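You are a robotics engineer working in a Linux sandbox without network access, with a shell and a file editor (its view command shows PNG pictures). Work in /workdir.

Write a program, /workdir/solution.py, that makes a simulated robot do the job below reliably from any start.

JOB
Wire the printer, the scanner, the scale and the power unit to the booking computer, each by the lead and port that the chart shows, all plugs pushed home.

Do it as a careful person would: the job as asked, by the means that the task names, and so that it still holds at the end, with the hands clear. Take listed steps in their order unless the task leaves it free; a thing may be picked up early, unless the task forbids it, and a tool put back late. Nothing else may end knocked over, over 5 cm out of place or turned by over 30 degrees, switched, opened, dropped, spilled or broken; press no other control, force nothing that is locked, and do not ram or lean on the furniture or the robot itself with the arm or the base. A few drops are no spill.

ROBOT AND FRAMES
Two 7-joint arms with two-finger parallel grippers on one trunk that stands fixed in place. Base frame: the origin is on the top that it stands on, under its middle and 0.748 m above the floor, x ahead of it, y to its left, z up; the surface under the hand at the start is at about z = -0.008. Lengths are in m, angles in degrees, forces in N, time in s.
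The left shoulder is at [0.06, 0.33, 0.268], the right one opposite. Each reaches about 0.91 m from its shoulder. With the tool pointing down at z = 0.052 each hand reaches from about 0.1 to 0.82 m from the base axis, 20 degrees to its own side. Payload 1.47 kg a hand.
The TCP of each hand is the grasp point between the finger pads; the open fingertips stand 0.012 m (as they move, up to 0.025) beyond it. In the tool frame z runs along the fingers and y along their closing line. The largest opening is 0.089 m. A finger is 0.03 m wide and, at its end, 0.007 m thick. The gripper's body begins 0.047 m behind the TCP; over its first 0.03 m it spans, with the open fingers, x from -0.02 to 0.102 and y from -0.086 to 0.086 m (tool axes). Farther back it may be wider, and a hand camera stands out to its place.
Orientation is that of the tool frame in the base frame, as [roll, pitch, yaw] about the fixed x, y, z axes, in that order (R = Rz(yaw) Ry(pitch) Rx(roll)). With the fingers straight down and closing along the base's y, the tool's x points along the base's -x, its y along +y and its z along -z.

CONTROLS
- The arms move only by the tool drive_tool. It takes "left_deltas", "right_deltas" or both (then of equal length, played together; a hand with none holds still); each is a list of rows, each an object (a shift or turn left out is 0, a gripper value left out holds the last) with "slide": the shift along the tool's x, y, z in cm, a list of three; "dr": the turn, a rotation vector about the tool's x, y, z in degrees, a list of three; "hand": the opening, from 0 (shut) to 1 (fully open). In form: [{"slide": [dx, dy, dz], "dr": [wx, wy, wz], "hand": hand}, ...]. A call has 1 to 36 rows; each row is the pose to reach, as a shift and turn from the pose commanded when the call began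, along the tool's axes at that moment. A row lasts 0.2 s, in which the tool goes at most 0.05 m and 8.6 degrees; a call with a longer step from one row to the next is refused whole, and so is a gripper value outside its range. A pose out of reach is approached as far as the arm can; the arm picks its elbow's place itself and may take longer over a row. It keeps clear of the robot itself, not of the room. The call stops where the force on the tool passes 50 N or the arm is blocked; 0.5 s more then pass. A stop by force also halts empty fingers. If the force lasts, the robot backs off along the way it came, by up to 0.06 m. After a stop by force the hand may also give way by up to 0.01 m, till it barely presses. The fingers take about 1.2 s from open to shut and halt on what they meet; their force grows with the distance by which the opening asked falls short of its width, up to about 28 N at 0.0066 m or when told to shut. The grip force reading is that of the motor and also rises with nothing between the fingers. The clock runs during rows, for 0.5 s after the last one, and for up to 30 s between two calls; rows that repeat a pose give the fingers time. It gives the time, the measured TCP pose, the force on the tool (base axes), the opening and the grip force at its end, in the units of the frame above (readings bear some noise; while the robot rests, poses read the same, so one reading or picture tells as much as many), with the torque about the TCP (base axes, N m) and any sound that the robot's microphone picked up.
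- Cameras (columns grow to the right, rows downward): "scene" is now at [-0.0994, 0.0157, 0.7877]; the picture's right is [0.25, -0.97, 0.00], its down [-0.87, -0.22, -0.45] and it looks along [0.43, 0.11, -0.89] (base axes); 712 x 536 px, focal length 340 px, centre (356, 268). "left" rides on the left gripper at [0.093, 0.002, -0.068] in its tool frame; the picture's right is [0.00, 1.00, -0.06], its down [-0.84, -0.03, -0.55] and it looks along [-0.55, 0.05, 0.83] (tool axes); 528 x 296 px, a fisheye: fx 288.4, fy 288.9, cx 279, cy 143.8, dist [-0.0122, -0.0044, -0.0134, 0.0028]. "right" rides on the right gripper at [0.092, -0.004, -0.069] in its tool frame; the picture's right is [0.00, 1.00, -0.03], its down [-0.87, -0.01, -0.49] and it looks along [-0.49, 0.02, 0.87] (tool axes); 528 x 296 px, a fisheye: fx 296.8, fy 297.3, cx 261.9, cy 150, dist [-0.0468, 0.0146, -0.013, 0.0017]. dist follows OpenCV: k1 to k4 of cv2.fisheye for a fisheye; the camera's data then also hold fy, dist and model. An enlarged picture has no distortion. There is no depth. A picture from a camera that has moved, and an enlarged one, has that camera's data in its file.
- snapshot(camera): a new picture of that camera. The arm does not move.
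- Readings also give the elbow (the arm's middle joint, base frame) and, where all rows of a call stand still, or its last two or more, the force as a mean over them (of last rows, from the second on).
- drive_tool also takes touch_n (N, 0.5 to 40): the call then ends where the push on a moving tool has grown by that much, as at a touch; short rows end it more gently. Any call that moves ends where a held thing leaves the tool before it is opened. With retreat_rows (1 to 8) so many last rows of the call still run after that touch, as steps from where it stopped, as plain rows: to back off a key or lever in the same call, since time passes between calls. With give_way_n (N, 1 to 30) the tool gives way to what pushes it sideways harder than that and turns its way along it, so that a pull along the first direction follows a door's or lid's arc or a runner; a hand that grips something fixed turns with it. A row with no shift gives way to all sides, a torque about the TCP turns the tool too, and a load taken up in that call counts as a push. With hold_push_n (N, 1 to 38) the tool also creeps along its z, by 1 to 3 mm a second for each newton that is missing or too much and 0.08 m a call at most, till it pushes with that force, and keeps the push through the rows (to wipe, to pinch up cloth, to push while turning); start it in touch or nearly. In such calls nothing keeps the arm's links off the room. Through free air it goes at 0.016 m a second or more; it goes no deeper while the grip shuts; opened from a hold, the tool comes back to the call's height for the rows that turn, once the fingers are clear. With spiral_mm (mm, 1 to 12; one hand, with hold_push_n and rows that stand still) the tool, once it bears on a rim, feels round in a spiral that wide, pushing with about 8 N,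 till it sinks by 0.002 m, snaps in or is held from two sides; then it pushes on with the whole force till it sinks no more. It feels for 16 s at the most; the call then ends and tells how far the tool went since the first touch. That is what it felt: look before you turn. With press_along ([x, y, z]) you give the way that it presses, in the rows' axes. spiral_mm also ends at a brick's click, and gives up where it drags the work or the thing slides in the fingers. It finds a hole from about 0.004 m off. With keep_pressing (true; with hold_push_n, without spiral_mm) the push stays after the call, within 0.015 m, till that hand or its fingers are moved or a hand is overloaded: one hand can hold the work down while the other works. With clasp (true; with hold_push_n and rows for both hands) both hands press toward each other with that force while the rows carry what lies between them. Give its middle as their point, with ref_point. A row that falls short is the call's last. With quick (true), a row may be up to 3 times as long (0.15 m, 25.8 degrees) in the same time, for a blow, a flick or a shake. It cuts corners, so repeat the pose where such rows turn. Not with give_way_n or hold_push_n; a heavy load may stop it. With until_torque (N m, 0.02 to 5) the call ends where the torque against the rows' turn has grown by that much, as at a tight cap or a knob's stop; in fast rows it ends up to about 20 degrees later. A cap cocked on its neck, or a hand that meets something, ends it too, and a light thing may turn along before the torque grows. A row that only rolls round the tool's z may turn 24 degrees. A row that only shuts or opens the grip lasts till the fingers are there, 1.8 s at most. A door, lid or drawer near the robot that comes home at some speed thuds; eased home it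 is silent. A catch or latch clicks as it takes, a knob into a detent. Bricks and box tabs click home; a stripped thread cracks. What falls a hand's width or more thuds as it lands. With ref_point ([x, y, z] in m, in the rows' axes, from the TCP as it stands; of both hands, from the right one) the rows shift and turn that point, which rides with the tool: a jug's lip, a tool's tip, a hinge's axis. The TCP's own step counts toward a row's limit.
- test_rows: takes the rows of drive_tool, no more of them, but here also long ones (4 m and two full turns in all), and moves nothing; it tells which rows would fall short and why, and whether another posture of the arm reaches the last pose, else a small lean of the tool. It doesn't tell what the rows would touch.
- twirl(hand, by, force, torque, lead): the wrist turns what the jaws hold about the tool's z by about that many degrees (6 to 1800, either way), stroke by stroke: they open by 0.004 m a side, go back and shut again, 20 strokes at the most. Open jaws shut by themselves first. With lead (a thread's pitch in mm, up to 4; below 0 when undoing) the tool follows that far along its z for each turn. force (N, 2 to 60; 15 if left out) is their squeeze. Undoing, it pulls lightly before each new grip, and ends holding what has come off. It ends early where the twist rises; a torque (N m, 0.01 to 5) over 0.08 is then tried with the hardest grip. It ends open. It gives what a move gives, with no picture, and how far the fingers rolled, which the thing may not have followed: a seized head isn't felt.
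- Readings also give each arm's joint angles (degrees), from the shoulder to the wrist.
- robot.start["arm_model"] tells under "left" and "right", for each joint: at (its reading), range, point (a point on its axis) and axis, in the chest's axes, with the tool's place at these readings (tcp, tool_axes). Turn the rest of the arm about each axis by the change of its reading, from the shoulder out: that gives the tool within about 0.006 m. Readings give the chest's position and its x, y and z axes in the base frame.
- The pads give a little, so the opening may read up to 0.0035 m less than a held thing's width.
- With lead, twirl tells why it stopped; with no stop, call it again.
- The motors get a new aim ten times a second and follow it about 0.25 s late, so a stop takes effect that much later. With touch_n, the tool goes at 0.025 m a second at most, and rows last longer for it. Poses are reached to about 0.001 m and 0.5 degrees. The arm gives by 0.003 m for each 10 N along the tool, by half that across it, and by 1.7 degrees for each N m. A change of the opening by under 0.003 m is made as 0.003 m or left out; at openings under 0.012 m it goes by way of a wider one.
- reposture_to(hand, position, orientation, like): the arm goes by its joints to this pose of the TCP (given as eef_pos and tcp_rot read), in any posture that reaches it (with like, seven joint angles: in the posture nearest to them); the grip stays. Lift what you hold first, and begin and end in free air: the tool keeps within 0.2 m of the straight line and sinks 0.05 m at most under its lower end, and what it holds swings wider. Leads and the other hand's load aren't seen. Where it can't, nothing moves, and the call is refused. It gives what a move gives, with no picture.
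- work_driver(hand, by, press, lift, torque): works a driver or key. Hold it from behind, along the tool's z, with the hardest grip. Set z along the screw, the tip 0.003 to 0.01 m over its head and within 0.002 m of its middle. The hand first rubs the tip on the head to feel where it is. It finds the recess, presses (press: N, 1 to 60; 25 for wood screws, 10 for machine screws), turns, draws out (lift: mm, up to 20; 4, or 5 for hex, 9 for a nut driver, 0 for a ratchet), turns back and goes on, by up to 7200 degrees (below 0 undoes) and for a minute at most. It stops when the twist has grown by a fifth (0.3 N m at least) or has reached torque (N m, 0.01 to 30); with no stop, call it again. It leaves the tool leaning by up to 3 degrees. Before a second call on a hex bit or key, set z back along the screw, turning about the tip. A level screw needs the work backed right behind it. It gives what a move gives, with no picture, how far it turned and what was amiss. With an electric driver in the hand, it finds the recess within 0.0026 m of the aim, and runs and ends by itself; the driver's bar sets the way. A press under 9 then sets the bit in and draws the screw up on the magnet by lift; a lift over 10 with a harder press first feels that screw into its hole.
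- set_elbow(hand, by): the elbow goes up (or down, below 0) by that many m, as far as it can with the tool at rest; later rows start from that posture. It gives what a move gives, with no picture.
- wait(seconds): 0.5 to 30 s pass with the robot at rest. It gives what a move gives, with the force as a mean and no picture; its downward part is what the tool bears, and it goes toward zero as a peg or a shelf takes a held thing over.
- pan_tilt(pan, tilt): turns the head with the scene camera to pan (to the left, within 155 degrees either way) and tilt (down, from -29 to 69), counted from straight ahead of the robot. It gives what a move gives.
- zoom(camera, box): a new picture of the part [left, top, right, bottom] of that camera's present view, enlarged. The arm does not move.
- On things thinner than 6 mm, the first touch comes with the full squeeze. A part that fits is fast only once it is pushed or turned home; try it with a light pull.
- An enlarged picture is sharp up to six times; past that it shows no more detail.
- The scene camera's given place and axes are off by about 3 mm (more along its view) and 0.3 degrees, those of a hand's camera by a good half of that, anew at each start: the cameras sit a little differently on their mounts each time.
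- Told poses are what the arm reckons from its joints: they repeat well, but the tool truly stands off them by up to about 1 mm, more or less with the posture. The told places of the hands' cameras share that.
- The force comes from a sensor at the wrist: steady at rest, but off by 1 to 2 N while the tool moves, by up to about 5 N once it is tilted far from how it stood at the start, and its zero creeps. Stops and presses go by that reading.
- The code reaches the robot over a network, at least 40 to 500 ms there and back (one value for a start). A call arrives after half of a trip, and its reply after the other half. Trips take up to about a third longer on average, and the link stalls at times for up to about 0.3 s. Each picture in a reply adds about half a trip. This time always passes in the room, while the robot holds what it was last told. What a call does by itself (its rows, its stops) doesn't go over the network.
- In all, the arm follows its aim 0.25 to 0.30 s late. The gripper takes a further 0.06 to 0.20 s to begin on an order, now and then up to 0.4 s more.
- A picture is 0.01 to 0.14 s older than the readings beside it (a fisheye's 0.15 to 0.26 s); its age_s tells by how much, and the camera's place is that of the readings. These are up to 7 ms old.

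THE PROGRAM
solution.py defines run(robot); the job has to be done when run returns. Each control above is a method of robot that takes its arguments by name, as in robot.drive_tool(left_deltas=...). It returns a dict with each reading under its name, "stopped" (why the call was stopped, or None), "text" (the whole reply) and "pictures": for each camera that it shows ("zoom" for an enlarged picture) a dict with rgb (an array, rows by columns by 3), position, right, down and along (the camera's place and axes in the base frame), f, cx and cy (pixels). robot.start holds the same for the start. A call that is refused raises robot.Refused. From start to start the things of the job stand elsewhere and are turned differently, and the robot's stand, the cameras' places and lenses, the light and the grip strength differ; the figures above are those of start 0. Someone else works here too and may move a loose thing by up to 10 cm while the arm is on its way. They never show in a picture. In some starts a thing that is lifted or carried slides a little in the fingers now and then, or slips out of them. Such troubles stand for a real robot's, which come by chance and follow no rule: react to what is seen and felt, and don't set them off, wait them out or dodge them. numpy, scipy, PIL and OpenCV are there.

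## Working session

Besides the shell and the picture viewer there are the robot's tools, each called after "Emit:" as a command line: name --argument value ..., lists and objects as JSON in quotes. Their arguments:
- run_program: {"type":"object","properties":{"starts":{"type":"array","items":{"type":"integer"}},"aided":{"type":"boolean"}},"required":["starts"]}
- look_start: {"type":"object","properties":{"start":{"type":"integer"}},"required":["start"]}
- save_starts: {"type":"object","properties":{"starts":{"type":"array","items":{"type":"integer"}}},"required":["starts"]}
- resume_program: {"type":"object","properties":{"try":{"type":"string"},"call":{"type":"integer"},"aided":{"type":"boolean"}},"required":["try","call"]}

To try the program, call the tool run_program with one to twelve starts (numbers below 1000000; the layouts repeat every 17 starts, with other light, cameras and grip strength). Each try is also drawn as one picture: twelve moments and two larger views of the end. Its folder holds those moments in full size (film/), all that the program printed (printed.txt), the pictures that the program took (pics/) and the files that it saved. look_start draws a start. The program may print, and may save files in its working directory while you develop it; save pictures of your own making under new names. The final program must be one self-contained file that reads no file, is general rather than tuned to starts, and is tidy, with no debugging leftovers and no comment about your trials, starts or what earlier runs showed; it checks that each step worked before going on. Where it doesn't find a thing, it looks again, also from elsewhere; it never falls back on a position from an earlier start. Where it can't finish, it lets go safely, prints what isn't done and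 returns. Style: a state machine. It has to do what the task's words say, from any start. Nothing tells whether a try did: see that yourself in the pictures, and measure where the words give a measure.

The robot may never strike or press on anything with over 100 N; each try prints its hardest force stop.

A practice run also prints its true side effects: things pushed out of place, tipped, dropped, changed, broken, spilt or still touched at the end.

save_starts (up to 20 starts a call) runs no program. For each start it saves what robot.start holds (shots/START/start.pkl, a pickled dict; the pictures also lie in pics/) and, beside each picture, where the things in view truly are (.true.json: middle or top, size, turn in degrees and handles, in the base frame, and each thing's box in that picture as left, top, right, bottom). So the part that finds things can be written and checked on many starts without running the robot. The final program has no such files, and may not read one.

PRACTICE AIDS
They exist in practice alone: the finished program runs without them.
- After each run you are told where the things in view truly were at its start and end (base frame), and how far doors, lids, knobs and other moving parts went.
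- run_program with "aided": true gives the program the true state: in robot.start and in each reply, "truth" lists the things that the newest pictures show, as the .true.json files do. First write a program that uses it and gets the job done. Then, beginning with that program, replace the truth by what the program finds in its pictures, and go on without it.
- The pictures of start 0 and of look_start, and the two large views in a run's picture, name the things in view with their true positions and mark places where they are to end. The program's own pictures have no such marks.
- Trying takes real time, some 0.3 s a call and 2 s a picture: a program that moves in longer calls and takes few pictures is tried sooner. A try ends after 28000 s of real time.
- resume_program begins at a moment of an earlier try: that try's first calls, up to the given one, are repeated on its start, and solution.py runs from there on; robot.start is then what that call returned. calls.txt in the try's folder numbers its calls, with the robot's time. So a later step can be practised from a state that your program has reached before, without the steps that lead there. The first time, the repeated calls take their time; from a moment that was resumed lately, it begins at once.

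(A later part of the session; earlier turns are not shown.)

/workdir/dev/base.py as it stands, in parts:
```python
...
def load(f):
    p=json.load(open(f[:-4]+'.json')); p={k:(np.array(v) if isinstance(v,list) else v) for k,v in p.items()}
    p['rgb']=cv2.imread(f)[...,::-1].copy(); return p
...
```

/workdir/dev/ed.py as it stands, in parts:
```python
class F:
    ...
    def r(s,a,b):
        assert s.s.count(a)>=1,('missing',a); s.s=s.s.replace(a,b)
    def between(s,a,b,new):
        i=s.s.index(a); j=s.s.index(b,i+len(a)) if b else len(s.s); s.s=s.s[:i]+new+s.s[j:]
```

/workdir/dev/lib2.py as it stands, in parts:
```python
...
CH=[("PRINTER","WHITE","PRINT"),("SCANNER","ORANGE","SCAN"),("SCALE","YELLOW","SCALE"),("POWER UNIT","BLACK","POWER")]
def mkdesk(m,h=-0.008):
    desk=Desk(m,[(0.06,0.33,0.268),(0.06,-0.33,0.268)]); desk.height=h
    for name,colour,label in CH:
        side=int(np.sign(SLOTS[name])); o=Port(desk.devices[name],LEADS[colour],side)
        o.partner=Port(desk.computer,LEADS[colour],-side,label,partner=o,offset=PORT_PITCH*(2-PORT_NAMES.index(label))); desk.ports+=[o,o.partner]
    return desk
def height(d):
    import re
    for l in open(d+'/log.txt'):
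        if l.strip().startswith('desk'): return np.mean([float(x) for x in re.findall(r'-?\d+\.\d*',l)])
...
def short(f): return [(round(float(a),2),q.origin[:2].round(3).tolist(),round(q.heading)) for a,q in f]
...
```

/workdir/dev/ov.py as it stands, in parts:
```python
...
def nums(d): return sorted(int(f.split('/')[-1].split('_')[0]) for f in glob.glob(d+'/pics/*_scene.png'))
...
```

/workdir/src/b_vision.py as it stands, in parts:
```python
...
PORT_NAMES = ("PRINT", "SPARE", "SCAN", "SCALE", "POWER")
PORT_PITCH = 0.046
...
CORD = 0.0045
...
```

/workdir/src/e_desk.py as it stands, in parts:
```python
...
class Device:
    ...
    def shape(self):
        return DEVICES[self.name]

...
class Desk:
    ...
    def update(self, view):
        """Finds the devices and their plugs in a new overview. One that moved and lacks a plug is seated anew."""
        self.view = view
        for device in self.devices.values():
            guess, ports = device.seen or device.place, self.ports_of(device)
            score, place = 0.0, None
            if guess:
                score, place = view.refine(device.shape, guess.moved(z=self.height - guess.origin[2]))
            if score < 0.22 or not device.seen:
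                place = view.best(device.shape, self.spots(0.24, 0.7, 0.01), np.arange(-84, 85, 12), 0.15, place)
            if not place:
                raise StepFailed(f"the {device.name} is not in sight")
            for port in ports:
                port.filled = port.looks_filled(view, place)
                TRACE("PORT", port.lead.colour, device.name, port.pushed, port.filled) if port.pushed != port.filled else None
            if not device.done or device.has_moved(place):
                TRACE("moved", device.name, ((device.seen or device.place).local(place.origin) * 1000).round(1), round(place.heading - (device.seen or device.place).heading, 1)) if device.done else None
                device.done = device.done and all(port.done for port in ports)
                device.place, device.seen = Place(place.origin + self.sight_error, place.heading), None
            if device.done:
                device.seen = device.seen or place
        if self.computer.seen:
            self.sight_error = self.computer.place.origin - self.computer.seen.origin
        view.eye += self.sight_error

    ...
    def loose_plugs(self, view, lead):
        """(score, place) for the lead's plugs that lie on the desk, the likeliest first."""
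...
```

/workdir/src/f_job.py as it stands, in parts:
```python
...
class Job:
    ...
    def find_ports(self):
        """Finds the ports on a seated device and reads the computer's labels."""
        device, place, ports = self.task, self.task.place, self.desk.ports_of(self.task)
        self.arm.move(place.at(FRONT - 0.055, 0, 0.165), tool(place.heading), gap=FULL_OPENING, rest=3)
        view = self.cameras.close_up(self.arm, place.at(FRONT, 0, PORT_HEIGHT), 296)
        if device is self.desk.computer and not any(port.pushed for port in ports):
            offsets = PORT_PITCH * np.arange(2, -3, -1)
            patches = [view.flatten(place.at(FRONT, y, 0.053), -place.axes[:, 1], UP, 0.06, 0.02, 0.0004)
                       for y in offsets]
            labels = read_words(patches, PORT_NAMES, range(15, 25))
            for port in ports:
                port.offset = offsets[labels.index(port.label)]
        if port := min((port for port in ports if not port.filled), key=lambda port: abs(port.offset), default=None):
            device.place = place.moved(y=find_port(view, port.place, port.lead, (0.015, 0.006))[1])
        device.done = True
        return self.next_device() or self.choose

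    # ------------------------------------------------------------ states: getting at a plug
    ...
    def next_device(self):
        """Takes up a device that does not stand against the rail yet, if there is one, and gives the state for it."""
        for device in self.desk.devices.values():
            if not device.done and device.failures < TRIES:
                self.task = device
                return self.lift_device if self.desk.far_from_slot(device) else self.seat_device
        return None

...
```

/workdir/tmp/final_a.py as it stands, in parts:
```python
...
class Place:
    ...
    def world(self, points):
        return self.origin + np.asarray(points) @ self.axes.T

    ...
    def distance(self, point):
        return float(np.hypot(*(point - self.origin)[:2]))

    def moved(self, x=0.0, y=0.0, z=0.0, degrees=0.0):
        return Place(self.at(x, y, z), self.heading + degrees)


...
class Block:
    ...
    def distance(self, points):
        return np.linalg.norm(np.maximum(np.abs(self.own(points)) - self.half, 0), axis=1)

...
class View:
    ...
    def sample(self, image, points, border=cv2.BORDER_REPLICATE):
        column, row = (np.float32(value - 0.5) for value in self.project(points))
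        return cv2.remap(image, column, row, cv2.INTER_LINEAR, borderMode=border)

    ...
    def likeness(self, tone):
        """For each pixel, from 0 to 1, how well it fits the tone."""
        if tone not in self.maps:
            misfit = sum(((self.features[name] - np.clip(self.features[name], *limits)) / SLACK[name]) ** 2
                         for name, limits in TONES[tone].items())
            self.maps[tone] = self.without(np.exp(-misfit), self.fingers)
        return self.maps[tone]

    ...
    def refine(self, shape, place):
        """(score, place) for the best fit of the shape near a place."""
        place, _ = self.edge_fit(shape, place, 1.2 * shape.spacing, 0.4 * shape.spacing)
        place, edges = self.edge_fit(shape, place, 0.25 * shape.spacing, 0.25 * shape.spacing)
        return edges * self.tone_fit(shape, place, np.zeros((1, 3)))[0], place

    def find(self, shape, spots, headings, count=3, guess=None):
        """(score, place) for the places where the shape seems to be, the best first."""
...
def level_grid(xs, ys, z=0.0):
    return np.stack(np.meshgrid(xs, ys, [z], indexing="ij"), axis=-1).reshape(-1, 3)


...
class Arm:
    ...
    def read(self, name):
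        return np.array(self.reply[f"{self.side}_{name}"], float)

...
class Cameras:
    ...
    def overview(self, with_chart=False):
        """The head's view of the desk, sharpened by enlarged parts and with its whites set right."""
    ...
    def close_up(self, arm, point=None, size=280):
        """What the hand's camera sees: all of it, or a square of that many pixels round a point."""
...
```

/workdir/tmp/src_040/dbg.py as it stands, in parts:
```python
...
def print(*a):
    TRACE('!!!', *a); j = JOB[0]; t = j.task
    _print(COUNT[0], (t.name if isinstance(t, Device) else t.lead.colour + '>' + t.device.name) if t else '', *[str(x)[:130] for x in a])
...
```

```bash
cd /workdir && sed -n 330,600p src/f_job.py; cat dev/lib2.py dev/build.py dev/evdev.py tmp/t30.py tmp/t31.py
```

```text
        arm, forward = self.arm, self.mouth.axes[:, 0]
        self.task.awkward, self.way_back = False, []
        arm.move(*arm.pose, rest=2)
        arm.grip(self.task.lead.opening)
        arm.move(arm.aim[0] + 0.03 * UP - 0.004 * forward, step=0.01)
        return self.choose

    # ------------------------------------------------------------ states: setbacks and the end

    def recover(self):
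        """Puts down what is held, and goes on with a new look at the desk."""
        if self.task:
            self.task.failures += 1
        else:
            self.viewpoint += 1
        if self.way_back:
            self.put_down(self.arm.gap + 0.012)
        elif self.arm.gap > 0.001:
            self.let_go(self.arm.gap + 0.012)
        if self.setbacks > 6 * TRIES:
            return self.finish
        return self.choose if self.desk.row else self.feel_desk if self.desk.ports else self.survey

    def finish(self):
        """Takes the hands away and tells what is not done."""
        for arm in self.arms:
            try:
                arm.park()
            except (StepFailed, self.robot.Refused) as failure:
                print(f"The {arm.side} arm is not parked: {failure}")
        ports = self.desk.ports
        undone = [f"the {port.lead.colour} lead at the {port.device.name}" for port in ports if not port.done]
        print("All plugs are home." if ports and not undone else f"Not done: {', '.join(undone) or 'all the wiring'}.")

    # ------------------------------------------------------------ looking

    def look_from_above(self, with_chart=False):
        """Parks the arms and takes a picture of the whole desk."""
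        self.task = self.desk.view = None
        for arm in sorted(self.arms, key=lambda arm: arm is not self.arm):
            self.park(arm)
        if self.viewpoint:
            pan, tilt = self.robot.start["head pan, tilt"]
            self.robot.pan_tilt(pan=pan + VIEWPOINTS[self.viewpoint % len(VIEWPOINTS)][1], tilt=tilt)
        self.desk.update(self.cameras.overview(with_chart))

    def look_at_device(self):
        """Finds the device anew from above, and makes sure that it does not rather stand somewhere else."""
        device, guess, steps = self.task, self.task.place, np.arange(-0.1, 0.101, 0.01)
        view = self.cameras.close_up(self.arm)
        spots, headings = guess.world(level_grid(steps, steps)), guess.heading + np.arange(-24, 25, 12)
        found = view.find(device.shape, spots, headings, guess=guess)
        score, place = max(found, key=lambda item: item[0] * (1.5 if guess.distance(item[1].origin) < 0.03 else 1.0))
        SAVE("device", view, device.name, device.place.origin, device.place.heading)
        if score < 0.08 or guess.distance(place.origin) > 0.03:
            raise StepFailed(f"the {device.name} is no longer there")
        device.place, _ = view.edge_fit(device.shape, place, 0.001, 0.001)
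        TRACE("look", (guess.local(device.place.origin)[:2] * 1000).round(1), round(device.place.heading - guess.heading, 1))

    def look_at_plug(self):
        """Finds the plug anew from just above. Gives the state to go on with if it does not lie as expected."""
        port, expected = self.task, self.plug
        view = self.close_view = self.cameras.close_up(self.arm, expected.origin)
        found = [(score, place) for score, place in self.desk.loose_plugs(view, port.lead)
                 if score > SURE or expected.distance(place.origin) < 0.02]
        SAVE("plug", view, port.lead.colour, self.plug.origin, self.plug.heading)
        self.plug = min((place for _, place in found), key=lambda place: expected.distance(place.origin), default=None)
        if self.plug:
            self.plug, _ = view.edge_fit(port.lead.plug, self.plug, 0.0021, 0.0007)
            TRACE("plug", round(found[0][0], 2), (expected.local(self.plug.origin)[:2] * 1000).round(), round(wrap(self.plug.heading - expected.heading)), TRUTH(self))
            if expected.distance(self.plug.origin) < 0.03 and abs(wrap(self.plug.heading - expected.heading)) < 20:
                return None
        self.misses += 1
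        return self.reel_in if self.misses > 2 else self.approach_plug if self.plug else self.search_plug

    # ------------------------------------------------------------ handling

    def next_device(self):
        """Takes up a device that does not stand against the rail yet, if there is one, and gives the state for it."""
        for device in self.desk.devices.values():
            if not device.done and device.failures < TRIES:
                self.task = device
                return self.lift_device if self.desk.far_from_slot(device) else self.seat_device
        return None

    def park(self, arm):
        """Where the work lies far to an arm's own side, that arm swings out to keep the chart in sight."""
        aside = np.clip(100 * self.cameras.middle * np.sign(arm.linkage.shoulder[1]) - 10, 0, 30)
        arm.park(VIEWPOINTS[self.viewpoint % len(VIEWPOINTS)][0] - aside)

    def begin(self, routes, height=LOOKING_HEIGHT, arms=None):
        """Brings the arm that follows one of the routes most easily over its start. Tells which route it is."""
        routes = [[(np.array([*route[0][0][:2], height]), route[0][1])] + route for route in routes]
        other = dict(zip(self.arms, self.arms[::-1]))

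        def crowds(arm, route):
            return min(np.hypot(*(position - other[arm].linkage.shoulder)[:2]) for position, _ in route) < 0.28

        options = [(strain + 2 * crowds(arm, route) + 0.2 * index, index, arm, angles)
                   for index, route in enumerate(routes) for arm in arms or self.arms
                   for strain, angles in arm.linkage.starts([arm.over(*route[0])] + route)]
        for _, index, arm, angles in sorted(options, key=lambda option: option[0])[:6]:
            if crowds(arm, routes[index]):
                other[arm].park(-60)
            else:
                self.park(other[arm])
            self.arm = arm
            TRACE("begin", arm.side, index, round(_, 2), angles.round())
            if arm.take_posture(angles) and arm.can_follow(routes[index]):
                arm.move(*routes[index][0], gap=FULL_OPENING * (1 if height > LOOKING_HEIGHT else 0.5), rest=3)
                return index
        raise StepFailed("neither arm gets there")

    def press_front(self, front):
        """Pushes on a device's front with the fingertips till it gives no more. Gives the point where they are then."""
        arm, forward = self.arm, front.axes[:, 0]
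        axes, corner = tool(front.heading, 10), np.array([-FINGER_HALF_WIDTH, 0.0, FINGERTIP])
        start = front.at(-0.018) - axes @ corner
        arm.move((*start[:2], min(arm.aim[0][2], 0.2)), axes, gap=0.0)
        arm.move(start + 0.03 * UP)
        arm.move(start, touch_n=8, rest=2)
        free = arm.force
        if arm.drive(start + 0.06 * forward, touch_n=5):
            raise StepFailed("the device's front is not there")
        log = []
        for _ in range(60):
            point, force = arm.position + arm.pose[1] @ corner, (arm.force - free) @ front.axes
            in_line = self.desk.computer.done and self.desk.row.local(point)[0] > FRONT - 0.001
            log.append(f"{front.local(point)[0] * 1000:.1f}:{-force[0]:.0f}/{force[1]:.0f}/{force[2]:.0f}")
            if -force[0] > (23 if in_line else 32) and (in_line or np.hypot(*force[1:]) < 4):
                TRACE("press", " ".join(log))
                arm.move(arm.position - 0.018 * forward, axes)
                arm.move(arm.aim[0] + 0.06 * UP)
                return point
            advance = np.interp(-force[0], (20, 32, 33), (0.003, 0.0015, 0))
            arm.drive(arm.aim[0] + front.axes @ (advance, *0.0002 * force[1:]), step=0.0015)
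        raise StepFailed("the device does not come to bear on the rail")

    def come_down(self, position, axes, gap):
        """Lowers the open fingers to a pose on the desk, or till they meet something."""
        arm = self.arm
        arm.move((*position[:2], arm.aim[0][2]), axes, gap=gap)
        arm.move(position + 0.06 * UP)
        arm.move(position + 0.02 * UP, touch_n=8)
        arm.settle(position + 0.02 * UP, axes)
        arm.drive(arm.aim[0] - 0.02 * UP, step=0.003, touch_n=4)

    def pick(self, hold):
        """Grips the plug where it lies. Gives the place from which it can be lifted without another lead.

        The fingers come down where no lead is and sweep along to the plug. Failing that, they stay above the leads.
        """
        arm, port, lead, forward = self.arm, self.task, self.task.lead, self.plug.axes[:, 0]
        port.awkward = True
        landing = self.desk.landing(self.close_view, self.plug, lead, hold)
        if not landing:
            hold = replace(hold, tips=max(hold.tips, CORD + 0.0005))
        ahead, gap = landing or (0.0, lead.opening)
        self.come_down(*hold.at(self.plug.moved(ahead)), gap)
        if gap < lead.opening:
            arm.grip(lead.opening)
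        if ahead:
            position = arm.aim[0] - ahead * forward
            arm.move(position - 0.006 * np.sign(ahead) * forward, touch_n=10)
            arm.move(position, rest=2)
        self.hold = replace(hold, tips=hold.tips + (arm.position - hold.at(self.plug)[0])[2])
        TRACE("ahead", landing and (ahead and round(ahead * 1000)), "tips", round(self.hold.tips * 1000, 1))
        if self.hold.tips > max(lead.height - 0.0045, hold.tips + 0.002):
            raise StepFailed("the fingers do not get down beside the plug")
        arm.grip(0.0)
        SAVE("held", self.cameras.close_up(arm, self.plug.at(0.0, 0, 0.006), 200), arm.pose, lead.colour, self.hold.tips + FINGERTIP)
        port.awkward = arm.gap > CORD
        self.check_grip()
        return self.plug.moved(ahead - 0.012) if ahead < 0 else self.plug

    def square_grip(self):
        """A bent cord may roll its plug onto an edge. Held high up and pressed down, it turns in the fingers."""
        arm, lead = self.arm, self.task.lead
        tips = 0.003 + lead.width * np.sin(np.radians(lead.roll(arm.gap)))
        arm.grip(lead.opening)
        arm.move(*Hold(tips=min(tips, lead.height - 0.0042)).at(self.plug), rest=2)
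        arm.grip(0.0)
        self.press_flat()

    def press_flat(self):
        """Presses the held plug on the desk till it lies flat."""
        arm, free = self.arm, self.arm.force
        log = []
        for _ in range(15):
            log.append(f"{(arm.position - self.plug.origin)[2] * 1000 - 25:.1f}:{(arm.force - free)[2]:.0f}:{arm.gap * 1000:.1f}")
            if (arm.force - free)[2] > (5 if self.holds_squarely(0.0004) else 30):
                break
            arm.drive(arm.aim[0] - 0.0015 * UP)
        TRACE("flat", " ".join(log))
        self.hold = Hold(tips=(arm.position - self.plug.origin)[2] - FINGERTIP)
        arm.move(arm.position + 0.003 * UP, arm.aim[1])

    def holds_squarely(self, slack):
        return abs(self.arm.gap - self.task.lead.width) < slack

    def check_grip(self):
        lead = self.task.lead
        TRACE("gap", self.arm.gap) if abs(self.arm.gap - self.task.lead.width) > 0.0005 else None
        if not lead.height - 0.002 < self.arm.gap < lead.diagonal + 0.0006:
            raise StepFailed("the plug is not in the fingers by itself")

    def carry_plug(self, way):
        """Takes the plug along its way, but for the last pose, which it gives. It stops if another lead is caught."""
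        *poses, end = [self.hold.at(place) for place in way]
        self.arm.move(*poses[0], step=0.01, turn_step=6.0)
        self.carry(poses, step=0.005, turn_step=6.0, touch_n=4)
        self.task.awkward = False
        self.check_grip()
        return end

    def carry(self, poses, **pace):
        """Goes on from the first of the poses through the others."""
        self.way_back = poses[:1]
        for pose in poses[1:]:
            self.arm.move(*pose, **pace)
            log = self.arm.force if len(self.way_back) < 2 else log; TRACE("DRAG", len(self.way_back), (self.arm.force - log).round(1)) if np.linalg.norm(self.arm.force - log) > 1.5 and isinstance(self.task, Port) else None
            self.way_back.append(pose)

    def press_in(self, mouth):
        """Pushes the plug in, giving way to the sides, and the harder the deeper it gets. Tells whether it went in."""
        arm, port, axes = self.arm, self.task, tool(mouth.heading)
        free, moving, port.pushed = arm.force, True, False
        log = []
        for _ in range(45):
            force, advance = (arm.force - free) @ mouth.axes, mouth.local(arm.position)[0]
            port.pushed = port.pushed or "snap" in arm.reply["text"] or "click" in arm.reply["text"]
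            log.append(f"{advance * 1000:.1f}:{-force[0]:.0f}{'*' * int(port.pushed)}"); PUSHLOG(self, mouth, force)
            if advance > port.lead.tip + 0.016:
                break
            if not moving or -force[0] > (18 if port.pushed else np.interp(advance, (0.0005, 0.0045), (9, 40))):
                TRACE("blocked" if advance < 0.0045 else "push", " ".join(log), (mouth.local(arm.position)[1:] * 1000).round(1))
                if port.pushed or advance > port.lead.tip - 0.003:
                    return True
                break
            straighten = rotation_matrix(0.7 * rotation_vector(axes @ arm.pose[1].T))
            shift = mouth.axes @ (0.0015, 0.0003 * force[1], 0.0002 * force[2])
            moving = arm.drive(arm.aim[0] + shift, straighten @ arm.aim[1], rest=2)
        arm.move(mouth.at(-0.002, *mouth.local(arm.position)[1:]), axes, step=0.003)
        return False

    def put_down(self, opening):
        """Takes what is held along the way back, lets go of it on the desk and lifts the hand off."""
        arm, ((position, axes), *between), self.way_back = self.arm, self.way_back, []
        for pose in reversed(between):
            if arm.gap < 0.001:
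                return
            arm.drive(*pose, step=0.01, turn_step=5.0)
        arm.drive(position - 0.001 * UP, axes, step=0.003, touch_n=10)
        self.let_go(opening)

    def let_go(self, opening):
        """Opens the fingers and lifts them off. Above the cords they open wider, to let a springy lead out."""
        arm = self.arm
        arm.grip(opening)
        arm.drive(arm.aim[0] + 0.006 * UP)
        for gap in (0.06, 0.05, 0.04):
            if gap > opening and self.desk.clearance(arm.aim, gap) > 0.004:
                arm.drive(arm.aim[0] + gap / 2 * abs(arm.aim[1][2, 1]) * UP, gap=gap, rest=3)
                break
        arm.drive(arm.aim[0] + 0.03 * UP, step=0.01)


def run(robot):
    Job(robot).run()
import sys; sys.path.insert(0,'/workdir/dev')
import lib
from lib import *
for n in ('c_arm','d_cameras','e_desk'):
    exec(open(f'/workdir/src/{n}.py').read(), lib.__dict__)
from lib import *
from ov import overview, nums
CH=[("PRINTER","WHITE","PRINT"),("SCANNER","ORANGE","SCAN"),("SCALE","YELLOW","SCALE"),("POWER UNIT","BLACK","POWER")]
def mkdesk(m,h=-0.008):
    desk=Desk(m,[(0.06,0.33,0.268),(0.06,-0.33,0.268)]); desk.height=h
    for name,colour,label in CH:
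        side=int(np.sign(SLOTS[name])); o=Port(desk.devices[name],LEADS[colour],side)
        o.partner=Port(desk.computer,LEADS[colour],-side,label,partner=o,offset=PORT_PITCH*(2-PORT_NAMES.index(label))); desk.ports+=[o,o.partner]
    return desk
def height(d):
    import re
    for l in open(d+'/log.txt'):
        if l.strip().startswith('desk'): return np.mean([float(x) for x in re.findall(r'-?\d+\.\d*',l)])
def handview(d,name,ov,m):
    view=lv(f'{d}/pics/{name}.png')
    desk = level_grid(np.arange(0.1, 0.39, 0.01), m + np.arange(-0.6, 0.45, 0.01)); desk = desk[view.shows(desk)]
    view.desk_colour = usual_colour(view.sample(view.rgb, desk[None]) if len(desk) > 100 else view.rgb)
    dc=ov.desk_colour*ov.balance; view.balance = dc / view.desk_colour * view.desk_colour[1] / dc[1]
    return view
def short(f): return [(round(float(a),2),q.origin[:2].round(3).tolist(),round(q.heading)) for a,q in f]
def grey(a): return np.dstack([(a*255).astype(np.uint8)]*3)
import sys,re
parts=[open(f'/workdir/src/{n}.py').read() for n in('a_head','b_vision','c_arm','d_cameras','e_desk','f_job')]
parts=[p.strip('\n')+'\n\n\n' for p in parts]
if 'final' in sys.argv:
    s=''.join(parts).rstrip('\n')+'\n'
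    s='\n'.join(l for l in s.split('\n') if not re.search(r'\b(TRACE|DEBUG|SAVE|STATE|ABORT)\(|^\s+log( = |\.append)',l))
else:
    s=''.join(parts[:1]+[open('/workdir/src/dbg.py').read()]+parts[1:]).replace('Job(robot).run()','Job(Spy(robot)).run()')
compile(s,'s','exec'); open('/workdir/solution.py','w').write(s); print(len(s.split('\n')),'lines')
# evaluates look_at_device variants on saved close-ups
import sys; sys.path.insert(0,'/workdir/dev')
from lib2 import *
from multiprocessing import Pool
cv2.setNumThreads(1)
def old(v,sh,g):
    steps=np.arange(-0.1,0.101,0.01)
    found=v.find(sh,g.world(level_grid(steps,steps)),g.heading+np.arange(-24,25,12))+[v.refine(sh,g)]
    return max(found,key=lambda it:it[0]*(1.5 if g.distance(it[1].origin)<0.03 else 1))
def new(v,sh,g,first):
    found=[first]+[v.refine(sh,first[1].moved(*s)) for s in 0.014*np.array([(1,0),(-1,0),(0,1),(0,-1)])]
    return max(found,key=lambda it:it[0]*(1.5 if g.distance(it[1].origin)<0.03 else 1))
def one(f):
    v,(name,o,h),T=sv(f); t=[t for t in T or [] if t['name']==NAMES[name]]
    if not t: return None
    tp=Place(np.array([*t[0]['centre'][:2],o[2]]),h+wrap(2*(t[0]['yaw']+90-h))/2); g=Place(o,h); sh=DEVICES[name]; out=[]
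    a=old(v,sh,g)
    for s,p in (a,new(v,sh,g,a),v.refine(sh,tp)):
        p,e=v.edge_fit(sh,p,0.001,0.001); out.append((round(float(s),2),round(float(e),2),(tp.local(p.origin)[:2]*1000).round().tolist()))
    return f[14:],name,out
fs=sorted(glob.glob('/workdir/runs/0[234]*/*_device.pkl'))
R=[r for r in Pool(2).map(one,fs) if r]; print(len(R))
for r in R:
    if max(np.abs(o[2]).max() for o in r[2][:2])>5 or r[2][1][0]<0.14: print(*r)
import sys,time; sys.path.insert(0,'/workdir/dev')
from lib2 import *
import lib; lib.TRACE=lambda *a:None
r,s,ns,h=sys.argv[1].split(':'); d=glob.glob(f'/workdir/runs/{r}_start{s}')[0]
for n in map(int,ns.split(',')):
    v,m=overview(d,n); desk=mkdesk(m,float(h))
    c2=usual_colour(v.flatten((0.32, m, 0.0), *np.eye(3)[:2], 0.14, 0.8, 0.005))
    print(n,'desk',v.desk_colour.round(),c2.round(),v.balance.round(3)); v.desk_colour=c2
    desk.update(v); desk.row=desk.computer.place
    for c,lead in LEADS.items():
        p=[p for p in desk.ports if p.lead is lead and not p.label][0]
        print('  ',c,[(round(float(a),2),q.origin[:2].round(3).tolist(),round(q.heading)) for a,q in desk.loose_plugs(v,lead)],len(desk.cord_from(p.place.at(-0.08),lead)))
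import sys,time; sys.path.insert(0,'/workdir/dev')
from lib2 import *
import lib; lib.TRACE=lambda *a:None
d='/workdir/runs/041_start3004'; v,m=overview(d,771); desk=mkdesk(m,-0.0045); desk.update(v); desk.row=desk.computer.place
print({k:(x.place.origin[:2].round(3).tolist(),round(x.place.heading)) for k,x in desk.devices.items()},[bool(p.filled) for p in desk.ports])
lead=LEADS['BLACK']; sp=desk.lead_spots(v,lead,0.005); print(len(sp),np.linalg.norm(sp[:,:2]-(0.286,-0.21),axis=1).min())
print(short(v.find(lead.plug,sp,np.arange(-180,180,15),6)), short([v.refine(lead.plug,Place(np.array([0.286,-0.21,-0.0045]),90))]))
ims=[]
for n in '778_right 782_right 786_right 790_right 802_right 806_right'.split():
    w=handview(d,n,v,m); print(n,w.desk_colour.round(),short(desk.loose_plugs(w,lead)),short(desk.loose_plugs(w,LEADS['ORANGE']))); ims.append(bgr(w))
grid(ims,3,'/workdir/tmp/a.png')
```

```bash
cd /workdir && cp -r src tmp/src_041 && cat dev/ed.py dev/ov.py && sed -n 1,80p dev/lib.py && ls runs | tail -40 && ls runs/0[34]*/*_search.pkl | wc -l && ls runs/0[34]*/*_plug.pkl | wc -l; nproc
```

```text
class F:
    def __init__(s,n): s.p=f'/workdir/src/{n}.py'; s.s=open(s.p).read()
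    def __enter__(s): return s
    def __exit__(s,*a):
        if a[0] is None: open(s.p,'w').write(s.s)
    def r(s,a,b):
        assert s.s.count(a)>=1,('missing',a); s.s=s.s.replace(a,b)
    def between(s,a,b,new):
        i=s.s.index(a); j=s.s.index(b,i+len(a)) if b else len(s.s); s.s=s.s[:i]+new+s.s[j:]
# ov.py run start out cols width nums... : overview mosaics (cropped to desk)
import sys,glob
sys.path.insert(0,'/workdir/dev')
from lib import *
def overview(d,n):
    fs=sorted(glob.glob(d+'/pics/*.png'),key=lambda f:int(f.split('/')[-1].split('_')[0]))
    i=[k for k,f in enumerate(fs) if f.endswith('_scene.png') and int(f.split('/')[-1].split('_')[0])==n][0]
    parts=[]
    for f in fs[i+1:i+5]:
        v=lv(f)
        if 'zoom' in f and v.eye[2]>0.7: parts.append(v.picture)
    v=View(mosaic(lv(fs[i]).picture,parts,3))
    a=v.eye-v.axes[:,2]*v.eye[2]/v.axes[2,2]
    v.desk_colour=usual_colour(v.flatten(np.array([.32,a[1],0]),np.array([0,-1,0]),np.array([1,0,0]),.8,.14,.005))
    px=v.rgb[::4,::4].reshape(-1,3); px=px[(px.mean(1)>1.15*v.desk_colour.mean())&(px.max(1)<250)&(px.min(1)>.7*px.max(1))]
    w=np.median(px/px[:,1:2],axis=0); v.balance=np.array([.985,1,.965])/w
    return v,a[1]
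def nums(d): return sorted(int(f.split('/')[-1].split('_')[0]) for f in glob.glob(d+'/pics/*_scene.png'))
if __name__=='__main__':
    d=glob.glob(f'/workdir/runs/{sys.argv[1]}_start{sys.argv[2]}')[0]
    if len(sys.argv)<4: print(nums(d)); sys.exit()
    cols,w=int(sys.argv[3]),int(sys.argv[4]); ims=[]
    for n in sys.argv[5:]:
        n=nums(d)[int(n[1:])] if n[0]=='i' else int(n)
        v,m=overview(d,n)
        im=v.flatten(np.array([.33,m-0.05,0.005]),np.array([0,-1,0]),np.array([1,0,0]),1.2,.52,1.2/w).astype(np.uint8)[...,::-1].copy()
        cv2.putText(im,str(n),(3,15),0,.5,(0,255,255),1); ims.append(im)
    grid(ims,cols,'/workdir/tmp/a.png')
import glob,pickle,time,sys,json
exec(open('/workdir/src/a_head.py').read()+open('/workdir/src/b_vision.py').read())
L=pickle.load(open('/workdir/dev/layouts.pkl','rb'))
NAMES={'COMPUTER':'booking computer','PRINTER':'waybill printer','SCANNER':'desk scanner','SCALE':'desk scale','POWER UNIT':'power unit'}
def pv(f):
    r=pickle.load(open(f,'rb')); return View(list(r['pictures'].values())[0]),r
def lv(f):
    p=json.load(open(f[:-4]+'.json')); p['rgb']=cv2.imread(f)[...,::-1].copy(); return View(p)
def draw(im,v,shape,place,k=1,col=(0,255,255)):
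    for pts,_,_ in shape.edges(place.local(v.eye)):
        if len(pts):
            for u,w in zip(*v.project(place.world(pts))): cv2.circle(im,(int(u*k),int(w*k)),1,col,-1)
def bgr(v,k=1): return cv2.resize(v.rgb.astype(np.uint8)[...,::-1],None,fx=k,fy=k,interpolation=cv2.INTER_CUBIC)
def grid(ims,cols,out):
    h=max(m.shape[0] for m in ims); w=max(m.shape[1] for m in ims)
    ims=[np.pad(m,((0,h-m.shape[0]),(0,w-m.shape[1]),(0,0))) for m in ims]; ims+=[ims[0]*0]*(-len(ims)%cols)
    cv2.imwrite(out,np.vstack([np.hstack(ims[i:i+cols]) for i in range(0,len(ims),cols)]))
def scene(i):
    d=glob.glob(f'/workdir/runs/01[23]_start{i}')[0]; rs=[pickle.load(open(f'{d}/{n}.pkl','rb')) for n in('view','chart','z0','z2','z1')]
    v=View(mosaic(rs[0]['pictures']['scene'],[r['pictures']['zoom'] for r in rs[1:]],3)); r=rs[0]
    z0=[t for t in r['truth'] if 'plug' in t['name']][0]['foot_top_z'][0]
    a=v.eye-v.axes[:,2]*v.eye[2]/v.axes[2,2]
    v.desk_colour=usual_colour(v.flatten(np.array([.32,a[1],z0]),np.array([0,-1,0]),np.array([1,0,0]),.8,.14,.005))
    px=v.rgb[::4,::4].reshape(-1,3); px=px[(px.mean(1)>1.15*v.desk_colour.mean())&(px.max(1)<250)&(px.min(1)>.7*px.max(1))]
    w=np.median(px/px[:,1:2],axis=0); v.balance=np.array([.985,1,.965])/w
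    return v,a,z0,r['truth']
def TRACE(*a): print(*a,end=' ')
def sv(f):
    p,d,b,e,t=pickle.load(open(f,'rb')); v=View(p); v.desk_colour,v.balance=d,b; return v,e,t
024_start27
024_start28
024_start29
024_start31
024_start32
025_start22
025_start23
025_start26
025_start28
025_start29
025_start31
026_start28
027_start28
028_start28
029_start28
030_start28
031_start28
032_start28
033_start28
034_start28
035_start35
035_start36
035_start37
035_start38
035_start41
035_start68
040_start1000
040_start232
040_start241
040_start246
040_start251
040_start254
041_start3001
041_start3002
041_start3003
041_start3004
041_start3005
041_start3006
042_start3001
043_start3001
27
154
2
```

```bash
cd /workdir && cat > tmp/e1.py <<'EOF'
import sys; sys.path.insert(0,'/workdir/dev')
from ed import F
with F('f_job') as f:
    f.r('''        device, guess, steps = self.task, self.task.place, np.arange(-0.1, 0.101, 0.01)
        view = self.cameras.close_up(self.arm)
''','''        def rating(item):
            return item[0] * (1.5 if guess.distance(item[1].origin) < 0.03 else 1.0)

        device, guess, steps = self.task, self.task.place, np.arange(-0.1, 0.101, 0.01)
        view = self.cameras.close_up(self.arm)
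''')
    f.r('''        found = view.find(device.shape, spots, headings, guess=guess)
        score, place = max(found, key=lambda item: item[0] * (1.5 if guess.distance(item[1].origin) < 0.03 else 1.0))
''','''        first = max(view.find(device.shape, spots, headings, guess=guess), key=rating)
        beside = [view.refine(device.shape, first[1].moved(*shift)) for shift in 0.014 * np.r_[np.eye(2), -np.eye(2)]]
        score, place = max([first] + beside, key=rating)
''')
    f.r('''        return self.next_device() or self.choose
''','''        return device is not self.desk.computer and self.next_device() or self.choose
''')
with F('e_desk') as f:
    f.r('''                device.seen = device.seen or place
        if self.computer.seen:
            self.sight_error = self.computer.place.origin - self.computer.seen.origin
''','''                device.seen = device.seen or place
            if device is self.computer and device.seen:
                self.sight_error = device.place.origin - device.seen.origin
''')
EOF
python tmp/e1.py
cat > dev/mkov.py <<'EOF'
# caches the state of the desk for every overview of the given runs
import sys; sys.path.insert(0,'/workdir/dev')
from lib2 import *
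import lib, os; lib.TRACE=lambda *a:None
from multiprocessing import Pool
cv2.setNumThreads(1)
def one(d):
    out=[]; h=height(d) if os.path.exists(d+'/log.txt') else H[d.split('start')[1]]
    desk=None
    for n in nums(d):
        try:
            v,m=overview(d,n)
            desk=desk or mkdesk(m,h); desk.update(v)
        except Exception as e:
            print(d,n,repr(e)); continue
        out.append((d,n,h,{k:(x.place.origin,x.place.heading) for k,x in desk.devices.items()},[bool(p.filled) for p in desk.ports]))
    return out
import re
H={}
for d in glob.glob('/workdir/runs/041_*'):
    print(d,os.listdir(d))
EOF
python dev/mkov.py; head -c 1500 runs/041_start3001/calls.txt
```

```text
/workdir/runs/041_start3003 ['film', 'calls.txt', 'solution.py', 'printed.txt', 'pics', 'film.png']
/workdir/runs/041_start3002 ['film', 'calls.txt', 'solution.py', 'printed.txt', 'pics', 'film.png']
/workdir/runs/041_start3005 ['film', 'calls.txt', 'solution.py', 'printed.txt', 'pics', 'film.png']
/workdir/runs/041_start3006 ['film', 'calls.txt', 'solution.py', 'printed.txt', 'pics', 'film.png']
/workdir/runs/041_start3004 ['film', 'calls.txt', 'solution.py', 'printed.txt', 'pics', 'film.png']
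/workdir/runs/041_start3001 ['film', 'calls.txt', 'solution.py', 'printed.txt', 'pics', 'film.png']
1 3.7 s reposture_to
2 7.5 s reposture_to
3 7.8 s snapshot
4 8.4 s zoom
5 8.9 s zoom
6 9.4 s zoom
7 10.0 s zoom
8 24.6 s reposture_to
9 24.9 s test_rows
10 27.2 s drive_tool
11 29.3 s drive_tool
12 29.6 s zoom
13 34.6 s drive_tool
14 35.9 s drive_tool
15 38.2 s drive_tool
16 42.0 s reposture_to
17 45.3 s reposture_to
18 45.7 s test_rows
19 48.0 s drive_tool
20 50.1 s drive_tool
21 50.4 s zoom
22 55.5 s drive_tool
23 56.8 s drive_tool
24 59.0 s drive_tool
25 62.4 s reposture_to
26 64.6 s reposture_to
27 65.0 s snapshot
28 65.5 s zoom
29 66.0 s zoom
30 66.5 s zoom
31 80.1 s reposture_to
32 80.5 s test_rows
33 82.1 s drive_tool
34 82.5 s snapshot
35 84.9 s drive_tool
36 87.0 s drive_tool
37 89.6 s drive_tool
38 91.8 s drive_tool
39 93.5 s drive_tool
40 95.2 s drive_tool
41 96.9 s drive_tool
42 98.6 s drive_tool
43 100.3 s drive_tool
44 102.0 s drive_tool
45 103.7 s drive_tool
46 105.4 s drive_tool
47 106.8 s drive_tool
48 108.4 s drive_tool
49 109.9 s drive_tool
50 111.3 s drive_tool
51 112.6 s drive_tool
52 114.1 s drive_tool
53 115.6 s drive_tool
54 117.3 s drive_tool
55 118.8 s drive_tool
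56 121.3 s drive_tool
57 124.1 s drive_tool
58 125.8 s drive_tool
59 127.5 s drive_tool
60 129.2 s drive_tool
61 130.9 s drive_tool
62 132.6 s drive_tool
63 134.1 s drive_tool
64 135.6 s drive_tool
65 137.1 s drive_tool
66 138.4 s drive_tool
67 139.9 s drive_tool
68 141.3 s drive_tool
69 142.8 s drive_tool
70 144.9 s drive_tool
71 146.4 s drive_tool
72 148.9 s drive_tool
73 151.3 s drive_too
```

```bash
cd /workdir && cat > dev/mkov.py <<'EOF'
# caches the state of the desk for every overview of the given runs
import sys; sys.path.insert(0,'/workdir/dev')
from lib2 import *
import lib, os; lib.TRACE=lambda *a:None
from multiprocessing import Pool
cv2.setNumThreads(1)
HS={}
for d in sorted(glob.glob('/workdir/runs/0[2-9]*')):
    if os.path.exists(d+'/log.txt') and height(d) is not None: HS.setdefault(int(d.split('start')[1])%17,[]).append(round(height(d),4))
def one(d):
    out=[]; h=height(d) if os.path.exists(d+'/log.txt') else np.mean(HS.get(int(d.split('start')[1])%17,[0.0]))
    desk=None
    for n in nums(d):
        try:
            v,m=overview(d,n)
            desk=desk or mkdesk(m,h); desk.update(v)
        except Exception as e:
            print(d,n,repr(e)); continue
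        out.append((d,n,h,{k:(x.place.origin,x.place.heading) for k,x in desk.devices.items()},[bool(p.filled) for p in desk.ports]))
    pickle.dump(out,open(f'/workdir/tmp/ov_{d.split("/")[-1]}.pkl','wb')); return len(out)
if __name__=='__main__':
    print(HS)
    ds=[d for r in sys.argv[1:] for d in glob.glob(f'/workdir/runs/{r}*')]
    print(Pool(2).map(one,ds,1))
EOF
time python dev/mkov.py 035 040 041
```

```text
{1: [np.float64(-0.0033), np.float64(-0.0034)], 2: [np.float64(-0.0016), np.float64(-0.0016)], 4: [np.float64(-0.0002), np.float64(-0.0006)], 5: [np.float64(-0.007), np.float64(-0.0071)], 6: [np.float64(-0.004), np.float64(-0.0042), np.float64(-0.004)], 8: [np.float64(-0.003), np.float64(-0.003)], 9: [np.float64(-0.0009), np.float64(-0.001), np.float64(-0.0009), np.float64(-0.001)], 10: [np.float64(-0.007), np.float64(-0.007)], 11: [np.float64(-0.008), np.float64(-0.008), np.float64(-0.008), np.float64(-0.0081), np.float64(-0.0084)], 12: [np.float64(-0.0048), np.float64(-0.0049), np.float64(-0.0049)], 13: [np.float64(-0.0076), np.float64(-0.0075)], 14: [np.float64(-0.0068), np.float64(-0.0067), np.float64(-0.0067), np.float64(-0.0067)], 15: [np.float64(-0.0042), np.float64(-0.0041)], 16: [np.float64(-0.0008), np.float64(-0.0009)], 3: [np.float64(-0.0103), np.float64(-0.0103)], 7: [np.float64(-0.0012)], 0: [np.float64(-0.0085)]}
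Still running in the background as job /tmp/bash_jobs.1000/aa8b32e71fc9 (pid 12346).
```

```bash
cd /workdir && ls tmp/ov_*; cat /tmp/bash_jobs.1000/aa8b32e71fc9/stdout | tail -n +2
```

```text
tmp/ov_035_start35.pkl
tmp/ov_035_start36.pkl
tmp/ov_035_start37.pkl
tmp/ov_035_start38.pkl
tmp/ov_035_start41.pkl
tmp/ov_035_start68.pkl
tmp/ov_040_start1000.pkl
tmp/ov_040_start232.pkl
tmp/ov_040_start241.pkl
tmp/ov_040_start246.pkl
tmp/ov_040_start251.pkl
tmp/ov_040_start254.pkl
tmp/ov_041_start3002.pkl
tmp/ov_041_start3003.pkl
```

```bash
cd /workdir && cat > tmp/e2.py <<'EOF'
import sys; sys.path.insert(0,'/workdir/dev')
from ed import F
with F('b_vision') as f:
    f.r('''    ground: str = None

''','''    ground: str = None   # the tone to both sides of it
    ends: str = None     # the tone that does not run on past its tip

''')
    f.r('''        return (1 - 0.8 * shares[0]) * np.prod(np.add(shares[1:], 0.003), axis=0) ** 0.5
''','''        fit = (1 - 0.8 * shares[0]) * np.prod(np.add(shares[1:], 0.003), axis=0) ** 0.5
        if shape.ends:
            ahead = place.world(level_grid(np.linspace(0.016, 0.05, 10), np.linspace(-0.01, 0.01, 11), CORD))
            found = self.sample(self.likeness(shape.ends), ahead + shifts[:, None]).reshape(-1, 10, 11)
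            fit *= 1 - 0.6 * found.max(axis=2).min(axis=1)
        return fit
''')
    f.r('''                     0.004, "desk")''','''                     0.004, "desk", colour)''')
with F('e_desk') as f:
    f.between('''        found = [(score * (1 - 0.6''','''    def plug_for''','''        return [item for item in view.find(lead.plug, spots, np.arange(-180, 180, 15), 10) if item[0] > FAINT]

''')
EOF
python tmp/e2.py
cat > dev/evplug.py <<'EOF'
# runs loose_plugs of a source folder on all cached overviews and saved close-ups
import sys,os; sys.path.insert(0,'/workdir/dev')
from lib2 import *
import lib
from multiprocessing import Pool
src,out=sys.argv[1:3]
G={}
for n in ('a_head','b_vision','c_arm','d_cameras','e_desk'): exec(open(f'/workdir/{src}/{n}.py').read(),G)
G['TRACE']=lambda *a:None
cv2.setNumThreads(1)
def mk(m,h):
    desk=G['Desk'](m,[(0.06,0.33,0.268),(0.06,-0.33,0.268)]); desk.height=h
    for name,colour,label in CH:
        side=int(np.sign(SLOTS[name])); o=G['Port'](desk.devices[name],G['LEADS'][colour],side)
        o.partner=G['Port'](desk.computer,G['LEADS'][colour],-side,label,partner=o,offset=PORT_PITCH*(2-PORT_NAMES.index(label))); desk.ports+=[o,o.partner]
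    return desk
def restore(rec):
    d,n,h,places,filled=rec; v,m=overview(d,n); w=G['View'](v.picture); w.desk_colour,w.balance=v.desk_colour,v.balance
    desk=mk(m,h)
    for k,p in places.items(): desk.devices[k].place=G['Place'](*p)
    for p,f in zip(desk.ports,filled): p.filled=p.pushed=f
    desk.row=desk.computer.place; desk.view=w
    return desk
def one(rec):
    desk=restore(rec); res={}
    for c,lead in G['LEADS'].items():
        k=sum(not p.filled for p in desk.ports if p.lead is lead)
        if k: t=time.process_time(); res[rec[0][14:],rec[1],c]=(k,short(desk.loose_plugs(desk.view,lead)),time.process_time()-t)
    return res
if __name__=='__main__':
    recs=[r for f in sorted(glob.glob('/workdir/tmp/ov_0*.pkl')) for r in pickle.load(open(f,'rb'))[2::3]]
    R={}
    for r in Pool(2).map(one,recs,1): R.update(r)
    pickle.dump(R,open(f'/workdir/tmp/{out}.pkl','wb')); print(len(R),np.mean([r[2] for r in R.values()]))
EOF
sleep 400; ls tmp/ov_* | wc -l
```

```text
17
```

```bash
cd /workdir && while [ ! -f /tmp/bash_jobs.1000/aa8b32e71fc9/rc ]; do sleep 5; done; tail -n +2 /tmp/bash_jobs.1000/aa8b32e71fc9/stdout; export OMP_NUM_THREADS=1 OPENBLAS_NUM_THREADS=1; time python dev/evplug.py tmp/src_041 p_old; time python dev/evplug.py src p_new
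cat > dev/cmpplug.py <<'EOF'
import pickle,sys,numpy as np
A,B=(pickle.load(open(f'/workdir/tmp/{n}.pkl','rb')) for n in sys.argv[1:3])
def same(p,q): return np.hypot(*np.subtract(p[1],q[1]))<0.006 and abs((p[2]-q[2]+180)%360-180)<15
for k in A:
    n,a,_=A[k]; b=B[k][1]
    if len(a[:n])!=len(b[:n]) or not all(any(same(p,q) for q in b[:n]) for p in a[:n]) or sum(p[0]>0.3 for p in a)!=sum(p[0]>0.3 for p in b): print(*k,n,'\n   ',a[:3],'\n   ',b[:3])
for R in A,B: print([(c,sum(min(len(r[1]),r[0]) for k,r in R.items() if k[2]==c),sum(min(sum(p[0]>0.3 for p in r[1]),r[0]) for k,r in R.items() if k[2]==c),sum(r[0] for k,r in R.items() if k[2]==c),'extra',sum(len(r[1][r[0]:]) for k,r in R.items() if k[2]==c),sum(p[0]>0.3 for k,r in R.items() if k[2]==c for p in r[1][r[0]:])) for c in ('WHITE','ORANGE','YELLOW','BLACK')])
EOF
python dev/cmpplug.py p_old p_new
```

```text
/workdir/runs/040_start254 0 StepFailed('the POWER UNIT is not in sight')
/workdir/runs/040_start241 0 StepFailed('the SCALE is not in sight')
[19, 15, 16, 13, 17, 13, 22, 16, 13, 15, 14, 13, 15, 12, 13, 38, 27, 23]
301 1.1218878627740867
Still running in the background as job /tmp/bash_jobs.1000/d80a75f41ab3 (pid 12720).
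real	3m16.095s
user	5m38.640s
sys	0m44.823s
```

```bash
cd /workdir && while [ ! -f /tmp/bash_jobs.1000/d80a75f41ab3/rc ]; do sleep 5; done; tail -n +5 /tmp/bash_jobs.1000/d80a75f41ab3/stdout
```

```text
301 1.6647002037441863
035_start41 527 WHITE 1 
    [] 
    [(0.13, [0.234, -0.201], -128)]
040_start1000 35 WHITE 2 
    [(0.58, [0.122, -0.055], -67), (0.15, [0.214, 0.287], 87)] 
    [(0.58, [0.122, -0.055], -67), (0.15, [0.213, 0.295], 88)]
040_start1000 334 WHITE 2 
    [(0.58, [0.122, -0.057], -70)] 
    [(0.58, [0.122, -0.057], -70), (0.19, [0.188, 0.146], 58), (0.15, [0.213, 0.293], 87)]
040_start1000 604 WHITE 2 
    [(0.58, [0.122, -0.057], -70), (0.13, [0.213, 0.288], -71)] 
    [(0.58, [0.122, -0.057], -70), (0.15, [0.213, 0.294], 88)]
040_start241 258 WHITE 2 
    [(0.46, [0.287, -0.001], -63)] 
    [(0.47, [0.287, -0.001], -63), (0.25, [0.236, 0.424], 137)]
040_start251 33 BLACK 2 
    [(0.56, [0.296, -0.273], -84)] 
    [(0.56, [0.296, -0.273], -84), (0.29, [0.248, 0.219], 91)]
040_start251 376 BLACK 2 
    [(0.56, [0.296, -0.273], -84)] 
    [(0.56, [0.296, -0.273], -84), (0.28, [0.248, 0.219], 91), (0.13, [0.025, -0.035], 0)]
040_start251 528 BLACK 1 
    [(0.13, [0.347, -0.263], 114)] 
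    [(0.44, [0.312, -0.151], 99), (0.25, [0.348, -0.278], -66)]
040_start254 442 BLACK 1 
    [] 
    [(0.23, [0.296, -0.358], 61), (0.18, [0.259, -0.528], -105)]
040_start254 761 YELLOW 1 
    [] 
    [(0.12, [0.236, -0.576], 150)]
041_start3003 17 BLACK 2 
    [(0.57, [0.256, 0.129], 84)] 
    [(0.56, [0.256, 0.129], 84), (0.26, [0.247, -0.331], -95)]
041_start3004 34 WHITE 2 
    [(0.48, [0.302, 0.02], 39)] 
    [(0.48, [0.302, 0.02], 39), (0.16, [0.075, -0.279], 162), (0.13, [0.058, 0.275], -184)]
041_start3004 344 WHITE 2 
    [(0.48, [0.302, 0.02], 39)] 
    [(0.48, [0.302, 0.02], 39), (0.17, [0.075, -0.279], 162), (0.17, [0.293, -0.196], -56)]
041_start3004 708 BLACK 1 
    [] 
    [(0.28, [0.29, -0.212], 89), (0.19, [0.45, -0.467], -82)]
041_start3004 820 BLACK 1 
    [] 
    [(0.27, [0.29, -0.212], 89), (0.19, [0.45, -0.467], -82)]
041_start3004 893 BLACK 1 
    [] 
    [(0.28, [0.29, -0.212], 89), (0.19, [0.45, -0.467], -82)]
041_start3004 967 BLACK 1 
    [] 
    [(0.27, [0.29, -0.212], 90), (0.19, [0.45, -0.467], -82)]
041_start3004 1040 BLACK 1 
    [] 
    [(0.27, [0.29, -0.212], 90), (0.2, [0.45, -0.467], -82)]
041_start3004 1114 BLACK 1 
    [] 
    [(0.27, [0.291, -0.212], 89), (0.19, [0.45, -0.467], -82)]
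041_start3005 33 BLACK 2 
    [(0.56, [0.297, -0.274], -84)] 
    [(0.56, [0.297, -0.274], -84), (0.27, [0.249, 0.215], 92)]
041_start3005 362 BLACK 1 
    [(0.27, [0.33, -0.261], -70), (0.2, [0.261, 0.077], 93)] 
    [(0.25, [0.34, -0.281], -62), (0.16, [0.261, 0.077], 93)]
041_start3005 563 YELLOW 1 
    [(0.14, [0.334, -0.118], 103), (0.12, [0.268, 0.132], 94)] 
    [(0.12, [0.268, 0.132], 94)]
041_start3006 35 WHITE 2 
    [(0.51, [0.126, -0.057], -66)] 
    [(0.51, [0.126, -0.057], -66), (0.14, [0.191, 0.142], 51)]
041_start3006 334 WHITE 2 
    [(0.5, [0.125, -0.059], -70), (0.12, [0.111, 0.012], -106)] 
    [(0.5, [0.125, -0.059], -70), (0.14, [0.11, -0.012], 105)]
041_start3006 539 WHITE 2 
    [(0.18, [0.297, -0.075], 81), (0.17, [0.314, -0.217], -76), (0.14, [0.296, -0.157], 107)] 
    [(0.17, [0.314, -0.217], -76), (0.15, [0.284, -0.316], 35), (0.14, [0.284, -0.136], -108)]
041_start3006 727 BLACK 1 
    [(0.13, [0.306, 0.025], 44)] 
    [(0.2, [0.275, -0.256], -87), (0.13, [0.306, 0.025], 44)]
041_start3006 815 WHITE 2 
    [(0.27, [0.296, 0.077], 100), (0.18, [0.282, -0.136], 102), (0.15, [0.292, -0.173], 59)] 
    [(0.3, [0.296, 0.077], 99), (0.18, [0.287, -0.196], 58)]
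041_start3006 881 WHITE 2 
    [(0.18, [0.258, -0.183], -72)] 
    [(0.18, [0.258, -0.183], -72), (0.13, [0.23, -0.106], 111), (0.12, [0.28, 0.079], 79)]
041_start3006 881 BLACK 1 
    [(0.12, [0.306, -0.289], -62)] 
    [(0.14, [0.279, 0.033], 53), (0.12, [0.306, -0.289], -62)]
[('WHITE', 108, 90, 121, 'extra', 12, 0), ('ORANGE', 107, 88, 113, 'extra', 1, 0), ('YELLOW', 98, 93, 106, 'extra', 14, 0), ('BLACK', 89, 78, 100, 'extra', 18, 1)]
[('WHITE', 115, 90, 121, 'extra', 36, 0), ('ORANGE', 107, 88, 113, 'extra', 4, 0), ('YELLOW', 99, 93, 106, 'extra', 18, 0), ('BLACK', 100, 79, 100, 'extra', 58, 1)]
```

```bash
cd /workdir && python tmp/t31.py
```

```text
{'COMPUTER': ([0.494, -0.253], 3), 'SCALE': ([0.508, -0.475], 3), 'SCANNER': ([0.481, -0.056], 4), 'PRINTER': ([0.477, 0.075], 4), 'POWER UNIT': ([0.514, -0.611], 2)} [True, True, True, False, True, True, True, False]
898 0.0011425838423410883
[(0.27, [0.29, -0.212], 89), (0.11, [0.323, -0.532], 112), (0.08, [0.467, -0.405], 186)] [(0.27, [0.29, -0.212], 90)]
778_right [105. 123. 147.] [(0.21, [0.019, -0.046], -155), (0.21, [0.047, -0.011], 78), (0.12, [-0.02, 0.093], 117)] []
782_right [121. 141. 168.] [(0.22, [0.003, -0.384], 160), (0.17, [0.289, -0.308], -81), (0.16, [-0.02, -0.05], -30)] [(0.44, [0.25, -0.363], -71)]
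786_right [141. 164. 195.] [(0.17, [0.358, -0.59], 146), (0.16, [0.048, -0.002], -81), (0.14, [0.136, -0.289], 96)] [(0.19, [0.249, -0.362], -69)]
790_right [128. 149. 178.] [] [(0.15, [0.249, -0.362], -68)]
802_right [132. 154. 183.] [] [(0.27, [0.25, -0.362], -70)]
806_right [120. 141. 167.] [] [(0.23, [0.249, -0.361], -70)]
```

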